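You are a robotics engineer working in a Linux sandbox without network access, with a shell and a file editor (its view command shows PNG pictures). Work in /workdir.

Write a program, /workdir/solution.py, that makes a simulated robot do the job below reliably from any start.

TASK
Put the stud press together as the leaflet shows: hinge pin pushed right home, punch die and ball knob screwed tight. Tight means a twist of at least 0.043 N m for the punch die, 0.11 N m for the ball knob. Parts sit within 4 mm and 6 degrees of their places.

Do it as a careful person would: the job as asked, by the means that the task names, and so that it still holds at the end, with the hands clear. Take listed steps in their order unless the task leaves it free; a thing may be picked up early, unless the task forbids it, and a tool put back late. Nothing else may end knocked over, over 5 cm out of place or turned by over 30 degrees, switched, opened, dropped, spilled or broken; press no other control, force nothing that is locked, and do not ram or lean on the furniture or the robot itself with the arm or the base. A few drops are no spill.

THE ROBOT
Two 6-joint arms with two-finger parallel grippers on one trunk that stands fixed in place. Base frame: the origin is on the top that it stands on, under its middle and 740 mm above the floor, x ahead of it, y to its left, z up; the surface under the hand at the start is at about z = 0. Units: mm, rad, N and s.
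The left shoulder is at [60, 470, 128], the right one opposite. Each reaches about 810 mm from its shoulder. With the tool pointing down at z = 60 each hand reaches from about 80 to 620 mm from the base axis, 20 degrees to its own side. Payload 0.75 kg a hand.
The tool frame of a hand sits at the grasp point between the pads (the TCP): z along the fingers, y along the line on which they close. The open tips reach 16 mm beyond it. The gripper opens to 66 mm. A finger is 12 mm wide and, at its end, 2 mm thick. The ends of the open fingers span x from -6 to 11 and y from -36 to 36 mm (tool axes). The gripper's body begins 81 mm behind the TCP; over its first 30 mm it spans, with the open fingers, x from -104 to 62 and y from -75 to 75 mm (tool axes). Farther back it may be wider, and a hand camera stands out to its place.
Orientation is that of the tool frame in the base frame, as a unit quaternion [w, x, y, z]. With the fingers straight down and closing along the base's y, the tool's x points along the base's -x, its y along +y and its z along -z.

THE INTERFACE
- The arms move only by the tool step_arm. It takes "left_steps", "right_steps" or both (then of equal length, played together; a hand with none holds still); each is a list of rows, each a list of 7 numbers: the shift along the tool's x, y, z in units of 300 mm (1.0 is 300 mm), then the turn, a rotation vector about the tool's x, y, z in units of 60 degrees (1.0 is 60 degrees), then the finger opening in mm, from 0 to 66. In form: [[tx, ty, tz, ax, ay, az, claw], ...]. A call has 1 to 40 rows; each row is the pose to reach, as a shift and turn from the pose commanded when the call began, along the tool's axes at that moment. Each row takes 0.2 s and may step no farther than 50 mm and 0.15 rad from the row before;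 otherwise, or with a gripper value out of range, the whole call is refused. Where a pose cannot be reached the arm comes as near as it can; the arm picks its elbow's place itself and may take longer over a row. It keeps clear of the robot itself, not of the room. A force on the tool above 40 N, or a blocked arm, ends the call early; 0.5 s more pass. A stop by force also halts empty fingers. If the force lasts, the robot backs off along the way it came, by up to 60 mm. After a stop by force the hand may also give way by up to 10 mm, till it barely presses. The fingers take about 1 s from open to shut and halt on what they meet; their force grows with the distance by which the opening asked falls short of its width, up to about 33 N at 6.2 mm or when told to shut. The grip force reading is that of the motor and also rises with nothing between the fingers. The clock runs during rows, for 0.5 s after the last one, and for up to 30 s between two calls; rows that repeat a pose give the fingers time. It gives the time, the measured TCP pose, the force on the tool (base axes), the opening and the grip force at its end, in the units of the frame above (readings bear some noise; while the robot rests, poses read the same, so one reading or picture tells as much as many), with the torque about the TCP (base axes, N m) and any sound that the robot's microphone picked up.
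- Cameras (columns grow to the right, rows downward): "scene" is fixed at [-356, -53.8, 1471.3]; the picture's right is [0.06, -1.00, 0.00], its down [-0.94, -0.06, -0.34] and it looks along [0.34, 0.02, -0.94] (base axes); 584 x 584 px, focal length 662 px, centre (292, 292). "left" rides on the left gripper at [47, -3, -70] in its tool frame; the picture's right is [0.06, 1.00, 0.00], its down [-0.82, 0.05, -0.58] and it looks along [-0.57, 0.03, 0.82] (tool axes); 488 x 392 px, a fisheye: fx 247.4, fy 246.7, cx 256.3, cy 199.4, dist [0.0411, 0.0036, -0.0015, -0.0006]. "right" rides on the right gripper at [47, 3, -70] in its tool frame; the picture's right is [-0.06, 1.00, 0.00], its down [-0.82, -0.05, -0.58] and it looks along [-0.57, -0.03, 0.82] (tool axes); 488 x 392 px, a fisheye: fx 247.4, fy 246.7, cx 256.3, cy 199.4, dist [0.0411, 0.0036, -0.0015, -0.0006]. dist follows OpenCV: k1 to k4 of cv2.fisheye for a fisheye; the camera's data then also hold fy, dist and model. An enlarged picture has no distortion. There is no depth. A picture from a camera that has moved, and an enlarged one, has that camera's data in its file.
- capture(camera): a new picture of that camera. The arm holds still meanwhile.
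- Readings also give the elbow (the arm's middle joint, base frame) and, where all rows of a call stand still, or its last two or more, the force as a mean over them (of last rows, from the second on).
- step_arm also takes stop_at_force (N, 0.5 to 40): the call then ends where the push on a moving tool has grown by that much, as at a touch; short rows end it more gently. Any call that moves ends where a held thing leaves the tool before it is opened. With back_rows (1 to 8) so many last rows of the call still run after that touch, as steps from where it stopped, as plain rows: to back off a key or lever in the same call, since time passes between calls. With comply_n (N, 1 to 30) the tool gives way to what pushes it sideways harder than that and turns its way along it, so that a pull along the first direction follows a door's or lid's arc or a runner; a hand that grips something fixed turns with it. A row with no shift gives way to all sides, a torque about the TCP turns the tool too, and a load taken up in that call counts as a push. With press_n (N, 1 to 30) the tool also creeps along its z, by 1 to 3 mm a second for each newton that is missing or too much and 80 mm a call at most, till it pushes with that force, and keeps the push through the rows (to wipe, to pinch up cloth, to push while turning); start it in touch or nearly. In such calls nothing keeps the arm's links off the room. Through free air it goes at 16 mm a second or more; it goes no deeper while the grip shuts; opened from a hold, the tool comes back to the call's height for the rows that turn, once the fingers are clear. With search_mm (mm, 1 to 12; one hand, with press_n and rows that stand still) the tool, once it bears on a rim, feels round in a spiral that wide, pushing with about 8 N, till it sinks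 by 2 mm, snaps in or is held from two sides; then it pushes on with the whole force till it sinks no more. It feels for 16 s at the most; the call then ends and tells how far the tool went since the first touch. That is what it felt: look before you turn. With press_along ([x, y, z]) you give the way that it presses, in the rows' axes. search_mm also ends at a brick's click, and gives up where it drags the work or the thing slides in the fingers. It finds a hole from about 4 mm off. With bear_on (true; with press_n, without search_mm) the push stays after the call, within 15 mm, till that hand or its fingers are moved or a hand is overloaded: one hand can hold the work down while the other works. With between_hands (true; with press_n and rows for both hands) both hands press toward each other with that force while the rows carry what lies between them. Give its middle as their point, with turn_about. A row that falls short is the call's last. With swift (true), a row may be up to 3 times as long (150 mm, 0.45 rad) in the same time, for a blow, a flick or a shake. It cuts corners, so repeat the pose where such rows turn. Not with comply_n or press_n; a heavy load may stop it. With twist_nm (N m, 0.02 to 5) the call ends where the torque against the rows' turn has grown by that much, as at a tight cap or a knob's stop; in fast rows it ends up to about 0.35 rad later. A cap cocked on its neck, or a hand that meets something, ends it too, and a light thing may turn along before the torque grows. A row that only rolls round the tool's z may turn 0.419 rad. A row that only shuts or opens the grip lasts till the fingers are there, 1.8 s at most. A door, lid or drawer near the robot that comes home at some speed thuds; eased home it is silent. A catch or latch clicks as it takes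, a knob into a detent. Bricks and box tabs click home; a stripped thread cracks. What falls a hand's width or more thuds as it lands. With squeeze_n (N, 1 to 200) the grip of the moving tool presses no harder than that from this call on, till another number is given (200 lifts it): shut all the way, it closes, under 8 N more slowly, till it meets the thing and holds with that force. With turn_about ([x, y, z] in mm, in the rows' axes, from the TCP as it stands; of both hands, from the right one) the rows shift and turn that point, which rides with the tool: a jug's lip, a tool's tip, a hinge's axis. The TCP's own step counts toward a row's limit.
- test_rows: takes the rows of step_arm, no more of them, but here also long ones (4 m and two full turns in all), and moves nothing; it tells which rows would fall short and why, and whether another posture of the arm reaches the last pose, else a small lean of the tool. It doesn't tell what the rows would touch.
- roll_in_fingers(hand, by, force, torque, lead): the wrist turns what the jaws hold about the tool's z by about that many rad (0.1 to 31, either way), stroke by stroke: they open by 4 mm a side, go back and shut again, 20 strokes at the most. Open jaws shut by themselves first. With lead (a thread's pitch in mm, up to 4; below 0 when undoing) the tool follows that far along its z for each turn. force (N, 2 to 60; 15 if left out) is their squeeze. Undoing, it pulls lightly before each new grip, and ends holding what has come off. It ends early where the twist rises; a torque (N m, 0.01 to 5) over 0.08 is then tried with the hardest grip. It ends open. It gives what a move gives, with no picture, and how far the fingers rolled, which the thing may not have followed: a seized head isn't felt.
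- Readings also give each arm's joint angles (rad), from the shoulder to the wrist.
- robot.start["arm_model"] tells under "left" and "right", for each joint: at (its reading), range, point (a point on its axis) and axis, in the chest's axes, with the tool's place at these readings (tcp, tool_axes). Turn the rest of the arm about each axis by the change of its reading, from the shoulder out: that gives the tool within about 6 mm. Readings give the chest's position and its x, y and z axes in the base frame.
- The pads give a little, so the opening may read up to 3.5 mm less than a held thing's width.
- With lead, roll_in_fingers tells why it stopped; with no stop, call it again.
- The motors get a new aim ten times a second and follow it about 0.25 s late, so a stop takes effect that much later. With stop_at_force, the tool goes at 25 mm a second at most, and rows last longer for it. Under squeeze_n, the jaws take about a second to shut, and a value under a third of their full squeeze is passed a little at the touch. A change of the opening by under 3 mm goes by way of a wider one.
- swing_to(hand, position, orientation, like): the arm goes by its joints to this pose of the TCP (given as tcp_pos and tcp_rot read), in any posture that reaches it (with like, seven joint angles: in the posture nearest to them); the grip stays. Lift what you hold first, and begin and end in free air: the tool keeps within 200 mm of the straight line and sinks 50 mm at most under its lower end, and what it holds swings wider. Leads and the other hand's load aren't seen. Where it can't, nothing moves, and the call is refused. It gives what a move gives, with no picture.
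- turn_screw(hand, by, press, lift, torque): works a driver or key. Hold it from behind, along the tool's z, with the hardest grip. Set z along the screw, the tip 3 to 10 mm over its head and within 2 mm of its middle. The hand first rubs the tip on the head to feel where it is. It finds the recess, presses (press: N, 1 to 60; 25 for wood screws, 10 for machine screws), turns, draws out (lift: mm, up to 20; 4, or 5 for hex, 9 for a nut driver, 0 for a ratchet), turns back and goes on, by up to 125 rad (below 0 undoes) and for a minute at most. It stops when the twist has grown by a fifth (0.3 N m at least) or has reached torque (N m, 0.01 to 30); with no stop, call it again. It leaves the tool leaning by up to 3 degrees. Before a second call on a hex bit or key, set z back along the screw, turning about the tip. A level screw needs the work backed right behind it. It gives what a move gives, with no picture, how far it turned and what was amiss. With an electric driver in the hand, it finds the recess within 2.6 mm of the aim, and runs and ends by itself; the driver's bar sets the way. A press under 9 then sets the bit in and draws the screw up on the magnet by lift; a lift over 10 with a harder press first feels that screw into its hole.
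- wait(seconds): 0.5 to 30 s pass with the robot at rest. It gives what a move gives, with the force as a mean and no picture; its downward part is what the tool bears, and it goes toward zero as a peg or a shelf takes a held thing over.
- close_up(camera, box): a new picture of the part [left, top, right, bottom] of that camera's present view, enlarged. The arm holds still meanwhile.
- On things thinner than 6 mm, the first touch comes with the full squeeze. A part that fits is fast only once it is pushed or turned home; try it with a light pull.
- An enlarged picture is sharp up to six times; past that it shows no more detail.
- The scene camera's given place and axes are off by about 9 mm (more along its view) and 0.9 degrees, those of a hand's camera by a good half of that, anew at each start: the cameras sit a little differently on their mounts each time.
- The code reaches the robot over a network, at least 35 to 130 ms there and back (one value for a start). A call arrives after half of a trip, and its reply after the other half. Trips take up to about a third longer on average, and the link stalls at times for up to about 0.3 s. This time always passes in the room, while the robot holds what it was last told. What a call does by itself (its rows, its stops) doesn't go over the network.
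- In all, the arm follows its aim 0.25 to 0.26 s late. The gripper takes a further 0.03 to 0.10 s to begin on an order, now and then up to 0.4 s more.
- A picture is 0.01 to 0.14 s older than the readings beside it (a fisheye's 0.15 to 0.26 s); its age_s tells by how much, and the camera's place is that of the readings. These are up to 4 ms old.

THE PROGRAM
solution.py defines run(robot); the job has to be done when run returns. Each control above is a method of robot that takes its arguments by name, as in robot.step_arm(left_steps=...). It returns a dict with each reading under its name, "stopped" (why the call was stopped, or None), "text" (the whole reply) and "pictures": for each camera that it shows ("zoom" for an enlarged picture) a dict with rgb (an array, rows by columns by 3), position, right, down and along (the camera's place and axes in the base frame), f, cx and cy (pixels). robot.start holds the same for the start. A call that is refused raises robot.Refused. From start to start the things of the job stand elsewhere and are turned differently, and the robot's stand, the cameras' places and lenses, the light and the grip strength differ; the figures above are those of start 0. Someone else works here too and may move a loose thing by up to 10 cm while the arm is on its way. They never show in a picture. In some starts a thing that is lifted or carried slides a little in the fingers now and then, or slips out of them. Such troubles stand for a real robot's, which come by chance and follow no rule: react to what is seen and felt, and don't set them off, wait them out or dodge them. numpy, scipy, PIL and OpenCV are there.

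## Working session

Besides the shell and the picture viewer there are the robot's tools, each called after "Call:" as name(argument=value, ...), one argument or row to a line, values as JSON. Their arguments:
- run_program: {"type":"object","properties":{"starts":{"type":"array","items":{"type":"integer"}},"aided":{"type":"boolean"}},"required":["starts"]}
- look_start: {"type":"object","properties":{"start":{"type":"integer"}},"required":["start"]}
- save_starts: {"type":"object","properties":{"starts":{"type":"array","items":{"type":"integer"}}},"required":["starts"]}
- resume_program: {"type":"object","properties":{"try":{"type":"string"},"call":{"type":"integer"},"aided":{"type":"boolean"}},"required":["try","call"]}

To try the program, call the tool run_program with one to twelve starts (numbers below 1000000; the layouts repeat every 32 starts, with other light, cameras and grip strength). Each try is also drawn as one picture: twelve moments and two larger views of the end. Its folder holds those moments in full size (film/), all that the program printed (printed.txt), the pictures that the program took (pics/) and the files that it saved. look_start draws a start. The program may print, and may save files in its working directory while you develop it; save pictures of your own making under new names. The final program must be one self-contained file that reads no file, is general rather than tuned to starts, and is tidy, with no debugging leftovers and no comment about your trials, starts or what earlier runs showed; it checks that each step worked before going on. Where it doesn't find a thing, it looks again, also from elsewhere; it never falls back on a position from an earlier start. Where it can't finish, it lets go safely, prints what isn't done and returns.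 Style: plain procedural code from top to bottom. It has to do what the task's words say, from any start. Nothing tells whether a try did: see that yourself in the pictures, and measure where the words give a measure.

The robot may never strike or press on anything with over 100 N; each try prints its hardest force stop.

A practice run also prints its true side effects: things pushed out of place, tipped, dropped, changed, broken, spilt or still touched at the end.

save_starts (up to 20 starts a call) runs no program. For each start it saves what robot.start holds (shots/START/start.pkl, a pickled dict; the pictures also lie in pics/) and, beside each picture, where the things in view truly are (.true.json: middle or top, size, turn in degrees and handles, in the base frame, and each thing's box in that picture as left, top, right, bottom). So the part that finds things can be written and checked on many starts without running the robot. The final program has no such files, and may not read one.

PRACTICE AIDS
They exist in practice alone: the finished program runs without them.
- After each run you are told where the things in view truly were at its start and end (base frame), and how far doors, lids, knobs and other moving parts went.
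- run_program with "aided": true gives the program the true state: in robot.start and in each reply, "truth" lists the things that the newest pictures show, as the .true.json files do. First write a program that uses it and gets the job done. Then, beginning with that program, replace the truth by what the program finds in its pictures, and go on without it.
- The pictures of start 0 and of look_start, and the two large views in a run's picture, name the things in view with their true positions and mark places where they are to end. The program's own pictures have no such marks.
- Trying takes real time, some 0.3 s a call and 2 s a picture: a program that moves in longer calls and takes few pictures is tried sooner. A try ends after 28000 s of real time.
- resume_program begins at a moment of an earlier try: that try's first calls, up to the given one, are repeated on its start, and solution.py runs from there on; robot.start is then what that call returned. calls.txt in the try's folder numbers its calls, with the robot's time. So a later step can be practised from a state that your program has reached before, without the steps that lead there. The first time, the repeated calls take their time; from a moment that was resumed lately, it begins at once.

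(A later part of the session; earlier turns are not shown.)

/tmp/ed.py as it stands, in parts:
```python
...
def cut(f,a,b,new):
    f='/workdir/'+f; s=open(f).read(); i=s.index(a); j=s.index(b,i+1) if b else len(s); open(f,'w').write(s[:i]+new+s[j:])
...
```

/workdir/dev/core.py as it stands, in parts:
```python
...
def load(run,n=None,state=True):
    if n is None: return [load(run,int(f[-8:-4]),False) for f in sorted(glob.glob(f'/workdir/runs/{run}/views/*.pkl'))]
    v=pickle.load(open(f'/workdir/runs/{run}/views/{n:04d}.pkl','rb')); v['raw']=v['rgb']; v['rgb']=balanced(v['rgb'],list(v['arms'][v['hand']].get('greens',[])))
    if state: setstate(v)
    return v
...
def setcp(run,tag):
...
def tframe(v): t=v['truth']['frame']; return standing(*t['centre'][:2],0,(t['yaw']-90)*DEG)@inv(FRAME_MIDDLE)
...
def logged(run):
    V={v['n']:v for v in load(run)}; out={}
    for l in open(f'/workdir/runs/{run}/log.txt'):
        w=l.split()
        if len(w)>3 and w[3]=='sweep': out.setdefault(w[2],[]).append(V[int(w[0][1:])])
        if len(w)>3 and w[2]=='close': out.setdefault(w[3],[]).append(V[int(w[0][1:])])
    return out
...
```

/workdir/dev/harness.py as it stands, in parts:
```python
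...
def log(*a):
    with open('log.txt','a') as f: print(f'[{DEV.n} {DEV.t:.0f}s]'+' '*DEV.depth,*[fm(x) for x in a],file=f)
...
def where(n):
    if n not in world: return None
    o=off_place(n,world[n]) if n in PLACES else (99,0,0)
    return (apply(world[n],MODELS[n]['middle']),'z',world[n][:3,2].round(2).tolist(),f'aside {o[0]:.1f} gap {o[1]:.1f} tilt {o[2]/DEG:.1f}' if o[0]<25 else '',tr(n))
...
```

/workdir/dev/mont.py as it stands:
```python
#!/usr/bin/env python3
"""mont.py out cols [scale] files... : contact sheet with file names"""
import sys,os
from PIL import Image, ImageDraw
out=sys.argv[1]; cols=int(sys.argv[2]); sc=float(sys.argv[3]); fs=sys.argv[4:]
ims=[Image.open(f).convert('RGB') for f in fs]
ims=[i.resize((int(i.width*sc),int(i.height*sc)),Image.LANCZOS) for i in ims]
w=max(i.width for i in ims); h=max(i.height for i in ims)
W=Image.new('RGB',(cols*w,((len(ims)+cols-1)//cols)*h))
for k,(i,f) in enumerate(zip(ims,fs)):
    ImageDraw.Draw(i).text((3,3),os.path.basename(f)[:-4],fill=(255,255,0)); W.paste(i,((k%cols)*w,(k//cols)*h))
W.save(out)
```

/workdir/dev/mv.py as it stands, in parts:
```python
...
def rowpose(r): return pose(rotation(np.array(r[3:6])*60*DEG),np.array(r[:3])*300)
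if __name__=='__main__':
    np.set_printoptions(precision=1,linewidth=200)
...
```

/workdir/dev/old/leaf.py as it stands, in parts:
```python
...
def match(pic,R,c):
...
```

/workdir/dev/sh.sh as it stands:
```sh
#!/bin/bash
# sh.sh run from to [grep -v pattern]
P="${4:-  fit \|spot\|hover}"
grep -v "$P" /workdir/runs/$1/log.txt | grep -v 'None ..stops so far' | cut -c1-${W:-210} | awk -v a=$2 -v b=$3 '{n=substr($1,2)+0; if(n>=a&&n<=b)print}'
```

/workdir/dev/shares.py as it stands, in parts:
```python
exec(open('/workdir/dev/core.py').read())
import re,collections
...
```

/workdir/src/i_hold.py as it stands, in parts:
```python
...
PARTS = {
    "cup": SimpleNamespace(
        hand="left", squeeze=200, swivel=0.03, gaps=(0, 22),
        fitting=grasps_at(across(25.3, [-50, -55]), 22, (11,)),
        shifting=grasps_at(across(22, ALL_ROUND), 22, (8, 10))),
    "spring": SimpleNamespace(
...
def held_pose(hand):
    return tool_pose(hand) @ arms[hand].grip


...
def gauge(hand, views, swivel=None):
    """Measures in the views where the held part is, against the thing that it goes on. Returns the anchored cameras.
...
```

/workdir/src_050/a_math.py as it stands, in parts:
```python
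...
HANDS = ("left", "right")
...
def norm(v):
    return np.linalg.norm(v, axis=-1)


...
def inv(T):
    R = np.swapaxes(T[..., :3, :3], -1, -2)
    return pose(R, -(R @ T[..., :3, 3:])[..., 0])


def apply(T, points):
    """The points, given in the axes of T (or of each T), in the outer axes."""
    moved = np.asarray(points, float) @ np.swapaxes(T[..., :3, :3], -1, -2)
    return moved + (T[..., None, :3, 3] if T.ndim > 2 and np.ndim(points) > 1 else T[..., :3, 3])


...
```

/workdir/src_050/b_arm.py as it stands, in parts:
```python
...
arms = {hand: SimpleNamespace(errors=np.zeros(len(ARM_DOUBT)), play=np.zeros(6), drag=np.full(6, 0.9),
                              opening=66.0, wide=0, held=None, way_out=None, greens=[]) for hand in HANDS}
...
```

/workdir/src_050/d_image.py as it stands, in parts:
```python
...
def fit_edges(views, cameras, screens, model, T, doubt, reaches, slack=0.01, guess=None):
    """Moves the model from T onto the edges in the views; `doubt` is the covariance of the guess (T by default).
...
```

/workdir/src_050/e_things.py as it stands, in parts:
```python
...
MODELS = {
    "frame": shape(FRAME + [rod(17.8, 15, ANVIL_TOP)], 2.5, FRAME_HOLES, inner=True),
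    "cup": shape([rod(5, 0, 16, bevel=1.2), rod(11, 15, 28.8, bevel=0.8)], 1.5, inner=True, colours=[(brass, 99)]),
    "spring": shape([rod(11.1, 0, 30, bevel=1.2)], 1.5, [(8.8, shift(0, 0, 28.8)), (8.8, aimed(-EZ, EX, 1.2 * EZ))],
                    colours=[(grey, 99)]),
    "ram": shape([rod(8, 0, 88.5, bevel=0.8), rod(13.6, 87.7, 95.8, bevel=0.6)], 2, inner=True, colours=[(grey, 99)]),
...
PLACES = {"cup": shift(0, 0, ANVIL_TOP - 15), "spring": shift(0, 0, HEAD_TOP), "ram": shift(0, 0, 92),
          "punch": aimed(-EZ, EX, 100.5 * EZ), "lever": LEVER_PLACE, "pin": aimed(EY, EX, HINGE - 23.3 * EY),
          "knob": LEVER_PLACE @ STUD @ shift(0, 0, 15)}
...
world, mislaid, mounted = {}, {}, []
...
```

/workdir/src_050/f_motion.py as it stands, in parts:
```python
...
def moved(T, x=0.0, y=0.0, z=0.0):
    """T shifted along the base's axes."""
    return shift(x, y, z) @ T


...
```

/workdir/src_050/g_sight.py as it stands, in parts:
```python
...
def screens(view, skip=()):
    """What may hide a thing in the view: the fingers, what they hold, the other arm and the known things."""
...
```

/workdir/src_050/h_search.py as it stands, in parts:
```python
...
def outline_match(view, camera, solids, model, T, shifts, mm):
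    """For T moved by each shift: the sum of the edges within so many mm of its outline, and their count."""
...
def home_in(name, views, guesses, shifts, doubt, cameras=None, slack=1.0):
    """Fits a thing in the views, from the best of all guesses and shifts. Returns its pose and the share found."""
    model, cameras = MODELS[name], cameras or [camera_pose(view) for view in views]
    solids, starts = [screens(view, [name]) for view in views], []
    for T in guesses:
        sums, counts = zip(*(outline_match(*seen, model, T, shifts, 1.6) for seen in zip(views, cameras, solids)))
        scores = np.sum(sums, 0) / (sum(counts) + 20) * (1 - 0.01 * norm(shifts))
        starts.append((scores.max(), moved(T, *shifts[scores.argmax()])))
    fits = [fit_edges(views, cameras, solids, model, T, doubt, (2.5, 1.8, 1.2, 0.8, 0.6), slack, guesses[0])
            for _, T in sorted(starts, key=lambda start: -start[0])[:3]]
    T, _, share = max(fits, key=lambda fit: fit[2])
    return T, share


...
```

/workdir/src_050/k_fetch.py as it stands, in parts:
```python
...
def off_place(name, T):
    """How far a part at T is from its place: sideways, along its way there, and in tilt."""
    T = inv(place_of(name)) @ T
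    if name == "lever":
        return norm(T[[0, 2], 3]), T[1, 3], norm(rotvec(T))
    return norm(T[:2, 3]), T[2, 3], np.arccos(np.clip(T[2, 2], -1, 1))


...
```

```bash
cd /workdir && cat > dev/strokes.py <<'EOF'
import sys,glob,re
for run in sorted(sum([glob.glob(f'runs/{r}_*') for r in sys.argv[2:]],[])):
    L=open(run+'/log.txt').read().split('\n'); on=False; out=[]; last=0; stop=''
    for l in L:
        if '>> screw_home' in l: on=(' 200 ' in l or ' 0.14 ' not in l)==(sys.argv[1]=='punch'); out.append('|') if on else 0; q=None
        if '>> let_go' in l or '>> locate' in l: on=False
        if f"inspect ['{sys.argv[1]}'" in l: out.append('['+re.search(r'gap ([-\d.]+)',l).group(1)+' z'+(re.search(r'in frame \[.*?, .*?, (.*?)\]',l) or [0,''])[1]+']')
        if not on: continue
        t=float(re.match(r'\[\d+ (\d+)s',l).group(1))
        if '   > ' in l and 'torque' in l: stop='*'
        m=re.search(r"roll \['right', ([-\d.]+), 'q5', ([-\d.]+), 'T', ([-\d.]+), 'gap', ([\d.]+)",l)
        if m:
            a,q5,T,g=map(float,m.groups())
            if g<35: out.append(f'{a-(2.7-q5):.1f}{stop}:{-T*100:.0f}'); stop=''
    print(run[5:],' '.join(out))
EOF
python3 dev/strokes.py punch 049 050; echo; python3 dev/strokes.py knob 049 050
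```

```text
049_start1 | 5.3:14 5.3:12 5.3:14 5.3:20 5.3:25 5.3:21 [-0.1 z85.0]
049_start10 | 5.3:5 5.3:9 5.3:8 5.3:22 2.5*:-18 5.3:19 4.7*:-19 [-0.1 z85.0]
049_start11 
049_start12 | 5.3:18 5.3:12 5.3:19 5.3:24 5.3:21 5.3:16 [-0.7 z85.0]
049_start13 | 5.3:12 5.3:15 5.3:14 5.3:21 5.3:21 5.3:21 [0.0 z85.0]
049_start15 | 5.3:12 5.3:11 5.3:13 5.3:21 5.3:25 5.3:21 [-0.2 z85.0]
049_start2 | 5.3:11 5.3:9 5.3:8 5.3:25 5.3:25 5.3:25 [-0.2 z85.0]
049_start4 | 5.3:9 5.3:6 5.3:11 5.3:18 5.3:27 5.3:29 [-0.3 z85.0]
049_start6 | 5.3:9 5.3:14 5.3:11 5.3:23 2.2*:-11 5.3:24 5.3:21 [0.5 z85.0]
049_start7 | 5.3:10 5.3:6 5.3:7 5.3:18 5.3:18 5.3:17 [-0.3 z85.0]
049_start8 | 5.3:5 5.3:8 5.3:7 5.3:14 5.3:13 5.3:19 [-0.1 z85.0]
049_start9 | 5.3:9 5.3:7 5.3:9 5.3:19 5.3:16 5.3:22 [-0.1 z85.0]
050_start0 | 5.3:14 5.3:15 5.3:12 5.3:19 5.3:20 1.3*:-19 5.3:19 [-0.1 z85.0]
050_start11 | 5.3:8 5.3:9 5.3:15 5.3:7 5.3:8 5.3:11 [2.8 z82.0] [2.8 z82.0] | 5.3:12 5.3:14 5.3:9 5.3:22 5.3:18 5.3:18 [1.1 z85.0] [-0.4 z85.0] | 5.3:19 0.8*:-20 5.3:20 5.3:17 5.3:20 5.3:23 5.3:20 [-0.5 z85.0]
050_start14 | 5.3:7 5.3:14 5.3:7 5.3:22 5.3:18 5.3:21 [-0.3 z85.0]
050_start3 | 5.3:9 5.3:9 5.3:12 5.3:21 5.3:22 5.3:20 [-0.4 z85.0]
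050_start33 | 5.3:12 5.3:6 5.3:13 5.3:25 5.3:25 5.3:23 [-0.4 z85.0]
050_start34 | 5.3:12 5.3:11 5.3:9 5.3:20 5.3:20 5.3:26 [-0.1 z85.0]
050_start36 | 1.2*:-10 5.3:13 5.3:11 5.3:15 4.6*:-18 1.2:-6 0.2*:-22 0.1*:-21 [-0.4 z85.0]
050_start38 | 5.3:11 5.3:8 5.3:8 5.3:21 5.3:16 5.3:12 [-0.3 z85.0]
050_start42 | 5.3:7 5.3:12 5.3:6 5.3:18 5.3:21 0.4*:-18 5.3:18 [-0.3 z85.0]
050_start44 | 5.3:8 5.3:12 5.3:10 5.3:22 5.3:17 5.3:14 [-0.4 z85.0]
050_start47 | 5.3:10 5.3:13 5.3:5 5.3:17 5.3:22 5.3:18 [-0.5 z85.0]
050_start5 | 5.3:12 5.3:10 5.3:16 5.3:23 5.3:26 5.3:21 [-0.1 z85.0]

049_start1 | 5.3:14 4.5:12 4.5:14 4.5:13 4.5:15 4.5:15 4.5:13 4.5:11 1.7*:-20 0.1*:-25 0.4*:-11 [-3.3 z265.0] [-1.0 z265.0] | 0.4*:-16 0.1*:-31 [2.1 z265.0] [-2.9 z265.0] | 0.1*:-32 0.1*:-33 [-2.6 z265.0]
049_start10 | 5.2:8 4.5:8 4.5:11 4.5:7 4.5:13 4.5:7 4.5:13 4.5:9 1.4*:-3 0.2*:-8 0.2*:-15 [0.2 z265.0]
049_start11 
049_start12 | 5.1:10 4.4:10 4.4:9 4.4:12 4.4:6 4.4:14 4.4:12 4.4:8 1.7*:-11 0.2*:-23 0.1*:-25 [-1.9 z265.0]
049_start13 | 5.1:12 4.5:16 4.6:10 4.6:13 4.6:11 4.5:15 4.6:14 4.6:17 0.9*:-9 0.1*:-21 [0.1 z265.0]
049_start15 | 5.1:10 2.1*:-7 4.4:16 4.4:13 4.4:10 4.4:10 4.4:9 4.4:11 4.4:8 0.6*:-9 0.2*:-17 [0.6 z265.0]
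049_start2 | 5.1:13 4.4:14 4.4:14 4.4:7 4.4:14 4.4:10 4.4:17 4.4:9 2.0*:-8 [2.0 z265.0] | 0.2*:-15 0.2*:-9 [2.4 z265.0]
049_start4 | 5.1:13 4.6:12 4.6:12 4.6:11 4.6:10 4.6:12 4.6:17 4.6:10 0.8*:-13 0.1*:-18 [0.2 z265.0]
049_start6 | 5.2:9 4.5:13 4.5:14 4.4:12 4.5:10 4.4:13 4.5:8 4.4:11 1.4*:-19 0.2*:-23 0.1*:-31 [1.7 z265.0]
049_start7 | 5.2:8 4.5:15 4.5:12 4.5:8 4.5:14 4.5:10 4.5:10 4.5:8 1.3*:-10 0.1*:-15 0.1*:-20 [1.5 z265.0]
049_start8 | 5.2:8 4.5:11 4.5:5 4.5:8 4.5:7 4.5:13 4.5:9 4.5:12 1.8*:-16 0.1*:-15 0.0*:-20 [0.6 z265.0]
049_start9 | 5.2:12 4.5:11 4.5:17 4.5:11 4.5:13 4.5:11 4.5:11 4.5:12 1.5*:-11 0.4*:-11 0.1*:-27 [1.0 z265.0]
050_start0 | 5.2:13 4.4:11 4.4:11 4.4:15 4.4:15 4.4:12 4.4:6 4.4:10 1.8*:-9 0.5*:-21 0.1*:-17 [0.8 z266.0]
050_start11 | 5.2:12 4.4:13 4.5:14 4.5:15 4.5:13 4.4:17 4.5:12 4.5:15 1.4*:-13 0.1*:-24 0.1*:-24 [-0.0 z265.0]
050_start14 | 5.1:9 4.5:15 4.5:8 4.5:9 4.5:13 4.5:10 4.5:10 4.5:12 1.4*:-12 0.1*:-20 0.1*:-18 [2.1 z265.0]
050_start3 | 5.2:13 4.5:12 4.5:11 4.5:10 4.5:10 4.5:12 4.5:11 4.4:7 1.8*:-5 0.0*:-13 0.1*:-20 [-0.8 z266.0]
050_start33 | 5.2:13 4.5:14 4.5:17 4.5:15 4.5:17 4.5:13 4.5:11 4.5:12 1.4*:-7 0.1*:-22 0.1*:-20 [-0.7 z265.0]
050_start34 | 5.1:11 4.4:11 4.4:13 4.4:12 4.4:14 4.4:13 4.4:10 4.4:11 1.8*:-15 0.0*:-18 0.1*:-18 [-0.5 z265.0]
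050_start36 | 5.1:14 4.6:10 4.6:11 4.6:9 4.6:12 4.6:14 4.6:12 4.6:10 0.6*:-9 0.1*:-18 [0.1 z265.0]
050_start38 | 5.1:10 4.4:7 4.5:11 4.4:9 4.5:12 4.5:14 4.5:11 4.4:7 2.0*:-10 0.1*:-28 0.1*:-21 [0.8 z265.0]
050_start42 | 5.1:7 4.4:12 4.4:13 4.4:11 4.4:16 4.4:10 4.4:11 4.4:10 1.8*:-10 0.1*:-15 0.1*:-26 [1.8 z265.0]
050_start44 | 5.1:11 4.4:7 4.4:6 4.4:10 4.4:11 4.4:10 4.4:13 4.4:10 1.8*:-9 0.1*:-15 0.1*:-16 [-0.4 z266.0]
050_start47 | 5.2:15 4.5:11 4.4:12 4.5:13 4.5:9 4.5:10 4.5:14 4.4:15 1.4*:-9 0.2*:-10 0.1*:-22 [-1.8 z265.0]
050_start5 | 5.0:10 4.5:9 4.5:15 4.5:13 4.5:7 4.5:13 4.5:13 4.5:14 1.4*:-13 0.1*:-23 0.1*:-25 [-0.5 z265.0]
```

```bash
cd /workdir && for d in runs/049_* runs/050_*; do echo -n "${d:5} "; awk '/>> bring left 16/{f=1} /ram_lift/{printf "L%s ", $NF} />> screw_home/{f=0} f && /fit punch/{match($0,/\] 0\.[0-9]+/); printf "%s ", substr($0,RSTART+2,RLENGTH-2)}' $d/log.txt; echo; done; W=200 dev/sh.sh 050_start33 295 330 "anchors_for" | head -30
```

```text
049_start1 0.6 0.55 0.6 0.59 L-2.65 
049_start10 0.39 0.38 0.58 0.58 0.59 0.59 0.55 0.56 0.73 0.66 0.47 0.47 L-2.43 
049_start11 0.54 0.5 0.54 0.53 0.76 0.65 0.53 0.53 0.58 0.56 0.75 0.72 0.54 0.57 0.54 0.62 0.76 0.63 0.54 0.55 0.55 0.57 0.6 0.61 0.72 0.64 0.52 0.53 0.61 0.59 0.73 0.65 0.57 0.52 
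049_start12 0.53 0.55 L-2.67 
049_start13 0.5 0.5 L-0.95 
049_start15 0.55 0.55 L-0.34 
049_start2 0.59 0.61 L-1.41 
049_start4 0.58 0.58 0.61 0.61 L-1.62 
049_start6 0.48 0.48 L-0.32 
049_start7 0.61 0.63 L-0.91 
049_start8 0.54 0.58 L-1.4 
049_start9 0.48 0.5 L-1.56 
050_start0 0.59 0.61 L-2.22 
050_start11 0.37 0.41 0.36 0.3 L7.14 L3.22 L4.83 L5.1 L2.41 
050_start14 0.54 0.51 L-1.79 
050_start3 0.57 0.59 L-0.06 
050_start33 0.54 0.54 0.32 0.33 0.59 0.6 0.77 0.7 0.43 0.43 0.46 0.44 0.56 0.57 L-0.2 
050_start34 0.57 0.57 L-0.19 
050_start36 0.44 0.38 0.47 0.47 0.47 0.58 L0.48 
050_start38 0.55 0.56 L-0.8 
050_start42 0.5 0.48 0.54 0.55 L-0.02 
050_start44 0.48 0.52 0.51 0.49 L0.19 
050_start47 0.56 0.56 L-1.46 
050_start5 0.51 0.51 L0.05 
[299 642s]  take [13.5, 18.2]
[300 644s]  >> bring left 16
[304 654s]       fit frame [303] 0.62 moved [0.9, 1.8, 0.8, -0.0, 0.0, 0.0]
[304 654s]       fit frame [304] 0.74 moved [1.3, -1.6, 1.3, -0.1, 0.3, 0.1]
[304 654s]       fit punch [303, 304] 0.54 moved [1.7, 1.2, -0.5, 2.0, -1.6, -0.0]
[304 654s]       fit punch [303, 304] 0.54 moved [1.7, 1.2, -0.6, 2.2, -1.6, 0.0]
[304 654s]  gauge punch aside 2.1 gap 19.0 tilt 2.9 lag [1.3 0.2 2.4] fingers 13.5
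[305 656s]  hover punch aside 0.2 gap 12.6 tilt 0.3 lag [-0.   0.2 -0.4] fingers 13.5
[307 656s]       fit frame [306] 0.71 moved [2.1, 3.6, -1.5, -0.0, 0.0, 0.0]
[307 656s]       fit frame [307] 0.77 moved [1.1, -1.5, 1.3, -0.1, 0.3, 0.1]
[307 656s]       fit punch [306, 307] 0.32 moved [0.8, 0.6, 0.9, -1.0, 0.8, -0.0]
[307 656s]       fit punch [306, 307] 0.33 moved [1.1, 0.4, 1.0, -0.9, 1.1, 0.0]
[307 656s]  !!! SETBACK the punch cannot be made out in the fingers whole>fit_punch>line_up>gauge>_sb
[307 656s] >> clear_hands
[310 664s]  >> put_down left
[313 671s]        fit frame [313] 0.95 moved [-1.0, 1.4, -0.4, 0.4, 0.1, -0.0]
[313 671s]        fit punch [313] 0.59 moved [-0.1, -0.5, 1.9, 0.1, -0.1, 0.0]
[313 671s]        fit punch [313] 0.6 moved [-0.0, -0.4, 1.8, 0.3, -0.4, -0.0]
[313 671s]   gauge punch aside 1.1 gap -129.0 tilt 0.4 lag [-0.2  0.5 -1. ] fingers 13.5
[317 675s]   >> let_go left
[323 688s] search_frame [True, 0.9, [187.0, 9.3], -50.34]
[323 688s] >> locate punch
[327 695s]       fit punch [325, 327] 0.77 moved [0.4, -0.6, -1.2, -0.2, -0.1, 2.7]
[327 695s]  look_closely ['punch', True, [[218.1, -26.8, 203.5], 'z', [0.0, -0.0, -1.0], 'aside 1.0 gap -118.4 tilt 0.2', 'TRUE [220.0, -21.0, 203.0] in frame [-1.7, 0.2, 203.0] yaw 86.0 tilt 0']]
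[327 695s] >> fit_punch
[327 695s]  choose_grasp ['punch', 7.56, [0.0, 29, 'tool z', [-0.6, -0.8, -0.2]]]
[327 695s]  >> take left punch
[330 706s]        fit punch [330] 0.7 moved [-1.2, -1.4, -0.2, 0.2, 0.1, -0.0]
```

```bash
cd /workdir && python3 dev/mont.py /tmp/m.png 3 1 runs/050_start11/fits/032{5,6,9}_punch.jpg $(ls runs/050_start33/fits/030*_punch.jpg | tail -2) $(ls runs/050_start3/fits/*_punch.jpg | tail -4|head -1)
```

```text
(no output)
```

View /tmp/m.png

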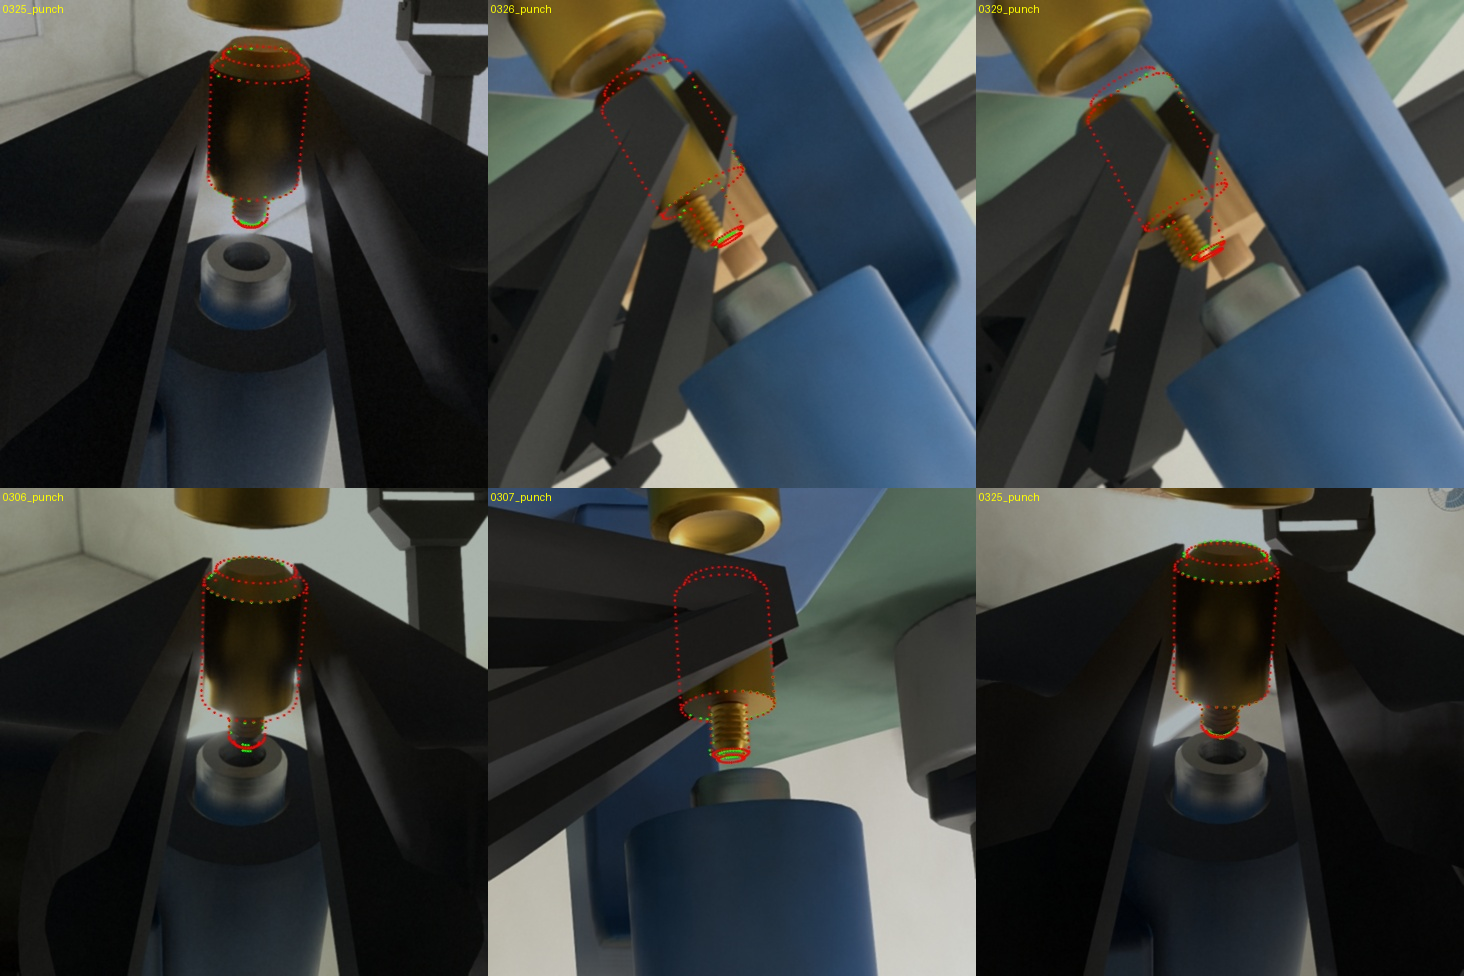

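```bash
cd /workdir && cat > dev/regauge.py <<'EOF'
exec(open('/workdir/dev/core.py').read())
import re
def cases(names):
  for run in sorted(glob.glob('runs/049_*')+glob.glob('runs/05*_*')):
    run=run[5:]
    if not os.path.exists(f'runs/{run}/cp_frame.pkl'): continue
    L=open(f'runs/{run}/log.txt').read().split('\n'); c={}
    for i,l in enumerate(L):
        m=re.search(r' gauge (\w+) aside',l) or re.search(r'SETBACK the (\w+) cannot be made',l)
        if not m or m.group(1) not in names: continue
        name=m.group(1); c[name]=c.get(name,0)+1
        if c[name]>3: continue
        ns=[eval(re.search(r'fit \w+ (\[.*?\])',x).group(1)) for x in L[i-3:i] if f'fit {name}' in x][-1]
        yield run,name,ns
def replay(run,name,ns):
    setcp(run,'frame'); V=[load(run,n) for n in ns]
    mounted[:]=[n for n in PLACES if n in world and off_place(n,world[n])[0]<8 and abs(off_place(n,world[n])[1])<5]
    hand=[h for h in HANDS if arms[h].held==name][0]
    try: gauge(hand,V)
    except Setback: return None
    t=V[-1]['truth']; TF=inv(tframe(V[-1]))
    return apply(inv(world['frame'])@held_pose(hand),MODELS[name]['middle'])-apply(TF,t[name]['centre'])
if __name__=='__main__':
    E={}
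    for run,name,ns in cases(sys.argv[1].split(',')):
        t0=time.time(); e=replay(run,name,ns); E.setdefault(name,[]).append((run,ns,e,time.time()-t0))
    for name,l in E.items():
        e=np.array([x[2] for x in l if x[2] is not None]); med=np.median(e,0)
        print(name,len(l),'median',med.round(1),'rms',np.sqrt(((e-med)**2).mean(0)).round(2),'t',round(np.mean([x[3] for x in l]),2))
        for x in l:
            if x[2] is None or norm(x[2]-med)>2: print('   ',x[0],x[1],None if x[2] is None else (x[2]-med).round(1))
EOF
(python3 dev/regauge.py punch,cup,spring > /tmp/o1.txt &  python3 dev/regauge.py ram,pin,lever,knob > /tmp/o2.txt; wait); cat /tmp/o1.txt /tmp/o2.txt
```

```text
cup 30 median [ 0.1 -0.1 -0.5] rms [0.23 0.59 0.34] t 0.73
spring 30 median [ 0.3 -0.   0.7] rms [0.85 0.76 0.77] t 0.83
    050_start14 [136, 137] [-2.2  1.   0. ]
    050_start44 [142, 143] [-2.3 -1.1  0.1]
    050_start44 [156, 157] [-1.8 -0.9 -1.4]
punch 57 median [-0.2  0.  -0.4] rms [0.76 1.44 0.85] t 0.63
    049_start11 [285] [-0.1 -0.6  2.8]
    049_start15 [193] [ 0.6 -0.6  1.9]
    049_start7 [242] [ 1.9 -0.9 -0.8]
    050_start11 [301] [ 2.3 -0.8  1.5]
    050_start11 [325, 326] [ 1.2 -5.   2.3]
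    050_start11 [328, 329] [ 1.1 -6.1  0.5]
    050_start3 [303] [ 1.5 -1.2 -1.3]
    050_start33 [306, 307] None
    050_start36 [236, 237] [-0.5  6.1  0.8]
ram 62 median [-0.2  0.   0.3] rms [0.66 0.55 1.07] t 0.53
    049_start13 [191, 192] [-2.7 -0.4  0.9]
    049_start13 [198, 199] [ 0.6 -1.4  1.5]
    049_start6 [147, 148] [-0.3  0.  -2.1]
    049_start6 [164, 165] [ 0.6 -0.3 -2.5]
    050_start38 [179, 180] [ 0.8  0.  -2.4]
    050_start38 [189, 190] [ 0.6 -0.8 -4. ]
    050_start44 [206, 207] [ 1.2 -0.7 -2.7]
    050_start5 [248, 249] [ 0.3 -0.3 -2.2]
lever 57 median [-0.7  1.1 -1. ] rms [0.82 1.79 0.73] t 0.42
    049_start10 [410] [-3.1 -0.2  1.2]
    049_start15 [323] [-1.8 -1.8  1.1]
    049_start2 [562] [0.2 3.1 0.2]
    049_start4 [356] [1.5 2.7 0.4]
    049_start7 [365, 367] [-0.4 -2.8 -0.4]
    049_start7 [376] [-2.  -2.6  0.8]
    049_start7 [398] [ 0.7 -2.1 -0.8]
    050_start33 [466] [-1.1 -0.9  2.2]
    050_start34 [412] [-0.4  3.2 -0.7]
    050_start36 [359, 361] [-0.1  6.   0.4]
    050_start36 [367] [-0.7  5.7  0.7]
    050_start36 [374] [-0.1  5.3  0.3]
    050_start5 [535] [-2.3 -0.3  1.8]
pin 47 median [-1.1  1.8  1.1] rms [0.97 1.11 1.44] t 0.31
    049_start10 [448] [-2.3  0.3  1.9]
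    049_start13 [454] [-0.9 -0.3  4.1]
    049_start6 [374] [-2.7  3.3  0.9]
    049_start8 [446] [ 3.4 -4.1 -6.3]
    049_start9 [334] [ 0.7 -2.5  0.2]
    050_start0 [390] [ 0.4 -1.1 -2.3]
    050_start14 [457] [-2.2  1.2 -0. ]
    050_start3 [443] [1.  1.2 1.3]
    050_start3 [448] [-0.1  1.8  2.4]
    050_start33 [498] [-0.2  0.2  2.8]
    050_start38 [578] [0.1 0.8 1.9]
knob 62 median [-1.1  2.6 -0.5] rms [0.68 2.24 0.64] t 0.61
    049_start10 [537, 539] [-0.2  4.  -0.2]
    049_start10 [546, 548] [0.9 3.9 1.3]
    049_start13 [553, 555] [-0.7 -2.7  1. ]
    049_start15 [427, 429] [ 0.2 -2.9 -0.5]
    049_start15 [434, 436] [-0.7 -3.3 -0.6]
    049_start15 [442, 444] [-0.2 -3.  -0.4]
    049_start2 [650, 652] [0.8 1.9 1.4]
    049_start4 [444, 446] [-0.6  2.1 -0.2]
    049_start7 [455, 457] [ 1.  -6.  -0.1]
    049_start7 [463, 465] [-0.4 -6.7  0.2]
    049_start7 [471, 473] [-0.6 -5.8 -0. ]
    049_start8 [509, 511] [-0.2 -3.4 -0.9]
    049_start8 [517, 519] [-1.4 -2.6  0.3]
    049_start8 [524, 526] [-1.4 -2.8 -0.3]
    050_start11 [720, 723] [ 1.   1.6 -1.1]
    050_start11 [726, 728] [0.4 2.1 0.4]
    050_start14 [500, 502] [ 0.   2.8 -0.3]
    050_start14 [504, 506] [-0.8  4.3  1.4]
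    050_start14 [510, 512] [-0.6  2.  -0.6]
    050_start3 [524, 527] [ 1.  -2.1 -1.6]
    050_start34 [516, 518] [ 0.4 -1.2 -1.7]
    050_start47 [423, 425] [-0.3 -2.2  0.4]
    050_start47 [437, 439] [-0.9 -1.8  0.2]
    050_start5 [648, 650] [-0.1  1.9  0.8]
```

```bash
cd /workdir && python3 - <<'EOF'
exec(open('/workdir/dev/ed.py').read())
cut('src/h_search.py','''    solids, starts = [screens(view, [name]) for view in views], []''','''    T, _, share = max(fits, key=lambda fit: fit[2])
    return T, share''','''    solids, scores = [screens(view, [name]) for view in views], []
    for T in guesses:
        sums, counts = zip(*(outline_match(*seen, model, T, shifts, 1.6) for seen in zip(views, cameras, solids)))
        scores.append(np.sum(sums, 0) / (sum(counts) + 20) * (1 - 0.01 * norm(shifts)))
    order = np.argsort(-np.max(scores, 1))
    starts = [(k, scores[k].argmax()) for k in order[:3]]
    for _ in range(3 * (name in PARTS)):
        apart = norm(shifts[:, None] - shifts[[i for _, i in starts]]).min(1) > 2.4
        starts += [(order[0], np.argmax(np.where(apart, scores[order[0]], -1)))] * int(apart.any())
    fits = [fit_edges(views, cameras, solids, model, moved(guesses[k], *shifts[i]), doubt, (2.5, 1.8, 1.2, 0.8, 0.6),
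                      slack, guesses[0]) for k, i in starts]
''')
EOF
(python3 dev/regauge.py punch,cup,spring > /tmp/o1.txt &  python3 dev/regauge.py ram,pin,lever > /tmp/o2.txt; wait); cat /tmp/o1.txt /tmp/o2.txt;  W=200 dev/sh.sh 050_start36 335 450 "anchors_for" | head -70
```

```text
cup 30 median [ 0.1 -0.2 -0.5] rms [0.23 0.61 0.34] t 0.98
spring 30 median [0.1 0.2 0.5] rms [0.77 0.89 1.09] t 1.12
    050_start11 [204, 205] [-0.  -2.5  0.4]
    050_start14 [136, 137] [-0.5  1.4 -2.3]
    050_start42 [125, 126] [ 0.  -0.   3.6]
    050_start44 [142, 143] [-2.1 -1.3  0.4]
    050_start44 [156, 157] [-1.6 -1.1 -1.1]
punch 57 median [-0.1  0.1 -0.4] rms [0.75 0.65 0.87] t 0.89
    049_start11 [285] [-0.1 -0.7  2.8]
    049_start15 [193] [ 0.6 -0.7  2. ]
    049_start7 [242] [ 1.9 -0.9 -0.8]
    050_start11 [301] [ 2.2 -0.9  1.5]
    050_start3 [303] [ 1.5 -1.3 -1.3]
    050_start33 [306, 307] [-0.4  2.3 -0.9]
    050_start44 [278, 279] [ 0.   0.3 -2.3]
ram 62 median [-0.2  0.   0.3] rms [0.54 0.55 1.22] t 0.74
    049_start13 [191, 192] [-0.4  0.6  2.1]
    049_start13 [198, 199] [ 0.3 -1.1  4.9]
    049_start6 [147, 148] [-0.3 -0.  -2.1]
    050_start33 [244, 245] [ 0.3 -0.6  2.1]
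    050_start38 [179, 180] [ 0.8  0.  -2.4]
    050_start38 [189, 190] [ 0.6 -0.8 -4. ]
    050_start44 [206, 207] [ 1.2 -0.8 -2.7]
    050_start5 [248, 249] [ 0.3 -0.3 -2.3]
lever 57 median [-0.7  1.1 -1. ] rms [0.81 1.79 0.73] t 0.64
    049_start10 [410] [-3.1 -0.2  1.2]
    049_start15 [323] [-1.8 -1.8  1.1]
    049_start2 [562] [0.2 3.1 0.1]
    049_start4 [356] [1.5 2.7 0.3]
    049_start7 [365, 367] [-0.2 -2.8 -0.4]
    049_start7 [376] [-2.  -2.6  0.8]
    049_start7 [398] [ 0.7 -2.1 -0.8]
    050_start33 [466] [-1.1 -0.9  2.2]
    050_start34 [412] [-0.4  3.2 -0.7]
    050_start36 [359, 361] [-0.1  6.   0.4]
    050_start36 [367] [-0.7  5.7  0.7]
    050_start36 [374] [-0.1  5.3  0.2]
    050_start5 [535] [-2.3 -0.3  1.8]
pin 47 median [-1.   1.8  1. ] rms [0.89 1.08 1.06] t 0.44
    049_start10 [448] [-2.3  0.3  2. ]
    049_start6 [374] [-2.7  3.3  1. ]
    049_start8 [446] [ 1.9 -2.6 -3. ]
    049_start9 [334] [ 0.8 -3.1  0.1]
    049_start9 [340] [-0.8  1.3  1.6]
    050_start0 [390] [ 0.4 -1.1 -2.3]
    050_start14 [457] [-2.1  1.  -0.1]
    050_start3 [443] [1.  1.2 1.4]
    050_start3 [448] [-0.1  1.8  2.4]
    050_start33 [498] [-0.2  0.2  2.8]
    050_start38 [578] [0.  0.8 1.9]
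[339 681s]       fit lever [337, 339] 0.74 moved [-0.5, -0.1, 0.2, 0.0, -0.3, -0.1]
[339 681s]  look_closely ['lever', True, [[206.5, -247.1, 23.8], 'z', [-0.0, 0.0, 1.0], '', 'TRUE [200.0, -251.0, 23.0] in frame [153.8, -140.7, 23.0] yaw -70.0 tilt 90']]
[339 681s] >> fit_lever
[339 681s]  >> locate pin
[344 695s]        fit pin [342, 344] 0.65 moved [0.9, 0.4, 0.3, -2.7, -0.1, 0.9]
[344 695s]   look_closely ['pin', True, [[201.0, 94.2, 7.2], 'z', [-0.9, 0.42, 0.13], '', 'TRUE [197.0, 91.0, 7.0] in frame [-90.2, 99.0, 7.0] yaw -116.0 tilt 84']]
[344 695s]  choose_grasp ['pin', 28.26, [10.0, 28.7, 'tool z', [-0.0, -0.0, -1.0]]]
[344 695s]  choose_grasp ['lever', 1.41, [0.0, 36, 'tool z', [0.0, -0.0, -1.0]]]
[345 700s]  >> take right lever
[347 703s]        fit lever [347] 0.87 moved [-2.6, 0.7, -2.9, 0.0, -0.1, 0.3]
[352 708s]  take [18.5, 24.1]
[353 710s]  >> slot_lever right
[353 710s]   >> bring right 50
[361 730s]        fit frame [359] 0.54 moved [2.6, 1.5, -0.6, -0.0, 0.1, 0.1]
[361 730s]        fit frame [361] 0.46 moved [2.4, 0.5, -1.8, -0.0, 0.1, 0.0]
[361 730s]        fit lever [359, 361] 0.86 moved [-2.4, 2.4, 0.8, -0.1, -0.2, -0.1]
[361 730s]   gauge lever aside 1.9 gap 27.3 tilt 2.7 lag [-1.5 -0.2 -0.2] fingers 18.5
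[365 735s]   roll ['right', -0.13, 'q5', 0.22, 'T', 0.59, 'gap', 19.0, 23.9, 'tcp', [45.8, -4.8, 236.6]]
[366 736s]   roll ['right', 0.13, 'q5', 0.32, 'T', -0.12, 'gap', 18.6, 23.6, 'tcp', [45.9, -4.8, 235.7]]
[367 736s]        fit frame [367] 0.46 moved [2.1, 0.6, -1.9, -0.0, 0.2, -0.0]
[367 736s]        fit lever [367] 0.96 moved [-1.3, 0.0, -0.1, -0.1, 0.1, 0.2]
[367 736s]   gauge lever aside 1.0 gap 25.9 tilt 2.5 lag [-1.   0.4 -0.2] fingers 18.6
[372 742s]   roll ['right', -0.13, 'q5', 0.24, 'T', 0.43, 'gap', 18.8, 23.9, 'tcp', [46.0, -3.8, 238.3]]
[373 743s]   roll ['right', 0.13, 'q5', 0.33, 'T', -0.13, 'gap', 18.5, 23.7, 'tcp', [44.7, -3.9, 236.5]]
[374 743s]        fit frame [374] 0.44 moved [2.3, 0.7, -1.7, -0.0, 0.1, 0.0]
[374 743s]        fit lever [374] 0.97 moved [-1.6, -0.6, -0.5, -0.4, 0.4, 0.7]
[374 743s]   gauge lever aside 1.9 gap 27.0 tilt 2.3 lag [ 1.2  0.2 -0.8] fingers 18.5
[377 747s]   roll ['right', -0.13, 'q5', 0.23, 'T', 0.57, 'gap', 18.9, 23.3, 'tcp', [46.7, -4.2, 237.4]]
[378 748s]   roll ['right', 0.13, 'q5', 0.33, 'T', -0.04, 'gap', 18.5, 23.8, 'tcp', [46.9, -4.2, 236.6]]
[379 748s]        fit frame [379] 0.44 moved [2.1, 1.0, -1.9, 0.0, 0.2, 0.0]
[379 748s]        fit lever [379] 0.95 moved [-2.6, -0.8, -0.7, -0.6, 0.6, 1.1]
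[379 748s]   gauge lever aside 0.9 gap 26.4 tilt 2.5 lag [-1.   0.1 -0.4] fingers 18.5
[386 756s]   roll ['right', -0.13, 'q5', 0.23, 'T', 0.6, 'gap', 18.8, 24.0, 'tcp', [44.9, -4.5, 238.1]]
[387 757s]   roll ['right', 0.13, 'q5', 0.33, 'T', -0.12, 'gap', 18.5, 24.2, 'tcp', [44.2, -4.5, 236.9]]
[388 757s]        fit frame [388] 0.47 moved [2.4, 0.9, -1.8, -0.0, 0.1, 0.0]
[388 757s]        fit lever [388] 0.95 moved [-2.8, -0.6, -0.8, -0.6, 0.6, 1.2]
[388 757s]   gauge lever aside 2.8 gap 27.2 tilt 2.1 lag [ 1.9  1.1 -0.3] fingers 18.5
[395 765s]   roll ['right', -0.13, 'q5', 0.22, 'T', 0.48, 'gap', 18.6, 23.7, 'tcp', [44.1, -3.1, 240.7]]
[396 766s]   roll ['right', 0.13, 'q5', 0.32, 'T', -0.04, 'gap', 18.5, 23.7, 'tcp', [43.3, -3.0, 239.3]]
[397 766s]        fit frame [397] 0.41 moved [2.3, 0.6, -2.0, -0.0, 0.1, 0.0]
[397 766s]        fit lever [397] 0.94 moved [-3.5, -1.1, -0.7, -0.6, 0.6, 1.5]
[397 766s]   gauge lever aside 3.7 gap 29.5 tilt 2.3 lag [ 2.7 -1.1 -3.3] fingers 18.5
[404 773s]   roll ['right', -0.13, 'q5', 0.21, 'T', 0.44, 'gap', 18.8, 24.0, 'tcp', [46.5, -2.7, 240.2]]
[405 774s]   roll ['right', 0.13, 'q5', 0.32, 'T', -0.05, 'gap', 18.5, 23.8, 'tcp', [46.2, -2.7, 239.3]]
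[406 774s]        fit frame [406] 0.43 moved [2.2, 0.9, -1.9, -0.0, 0.2, 0.0]
[406 774s]        fit lever [406] 0.96 moved [-4.6, -1.7, -1.0, -1.0, 1.0, 2.2]
[406 774s]   gauge lever aside 1.0 gap 29.0 tilt 2.5 lag [ 0.  -1.5 -3.8] fingers 18.5
[413 782s]   roll ['right', -0.12, 'q5', 0.24, 'T', 0.58, 'gap', 19.0, 23.9, 'tcp', [45.9, -2.1, 236.6]]
[414 783s]   roll ['right', 0.12, 'q5', 0.33, 'T', -0.16, 'gap', 18.3, 24.0, 'tcp', [46.5, -2.1, 236.1]]
[415 783s]        fit frame [415] 0.43 moved [2.3, 0.8, -2.2, 0.0, 0.1, -0.0]
[415 783s]        fit lever [415] 0.94 moved [-5.4, -1.6, -1.3, -1.1, 1.1, 2.4]
[415 783s]   gauge lever aside 1.9 gap 25.6 tilt 2.3 lag [ 0.  -0.3  0.2] fingers 18.3
[422 791s]   roll ['right', -0.12, 'q5', 0.22, 'T', 0.43, 'gap', 18.5, 24.4, 'tcp', [46.9, -3.5, 241.5]]
[423 792s]   roll ['right', 0.12, 'q5', 0.32, 'T', -0.16, 'gap', 18.3, 23.5, 'tcp', [46.0, -3.6, 241.1]]
[424 792s]        fit frame [424] 0.44 moved [2.3, 0.7, -2.1, -0.0, 0.1, 0.0]
[424 792s]        fit lever [424] 0.91 moved [-5.8, -2.9, -1.8, -1.5, 1.3, 3.0]
[424 792s]   gauge lever aside 1.5 gap 30.7 tilt 2.2 lag [ 1.3 -0.3 -3.2] fingers 18.3
[427 796s]   roll ['right', -0.12, 'q5', 0.23, 'T', 0.57, 'gap', 18.6, 23.8, 'tcp', [44.6, -3.9, 238.8]]
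[428 797s]   roll ['right', 0.12, 'q5', 0.33, 'T', -0.16, 'gap', 18.3, 24.3, 'tcp', [42.9, -3.6, 236.6]]
[429 797s]        fit frame [429] 0.44 moved [2.3, 0.7, -1.9, -0.0, 0.2, 0.0]
[429 797s]        fit lever [429] 0.84 moved [-6.0, -2.7, -1.6, -1.4, 1.3, 3.0]
[429 797s]   gauge lever aside 4.5 gap 26.0 tilt 2.4 lag [3.6 0.6 0.1] fingers 18.3
[436 805s]   roll ['right', -0.12, 'q5', 0.21, 'T', 0.39, 'gap', 18.3, 23.5, 'tcp', [44.2, -5.1, 243.4]]
[437 806s]   roll ['right', 0.12, 'q5', 0.32, 'T', -0.13, 'gap', 18.3, 24.0, 'tcp', [44.0, -5.2, 243.8]]
[438 806s]        fit frame [438] 0.45 moved [2.2, 0.8, -2.1, -0.0, 0.2, 0.0]
[438 806s]        fit lever [438] 0.74 moved [-6.4, -1.8, -2.0, -1.4, 1.2, 2.9]
[438 806s]        fit lever [438] 0.88 moved [-7.4, -1.4, -2.4, -1.9, 2.0, 2.7]
[438 806s]   gauge lever aside 5.8 gap 32.9 tilt 1.9 lag [ 2.9  0.4 -6.3] fingers 18.3
[442 811s]   roll ['right', -0.12, 'q5', 0.25, 'T', 0.51, 'gap', 18.6, 23.9, 'tcp', [48.6, -1.2, 240.0]]
[443 812s]   roll ['right', 0.12, 'q5', 0.34, 'T', -0.12, 'gap', 18.3, 24.2, 'tcp', [48.1, -1.5, 239.1]]
```

```bash
cd /workdir && python3 dev/mont.py /tmp/m.png 3 1 runs/050_start36/fits/03{59,61}_lever.jpg runs/050_start36/fits/0361_frame.jpg runs/050_start36/fits/023{6,7}_punch.jpg runs/050_start36/fits/0237_frame.jpg
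```

```text
(no output)
```

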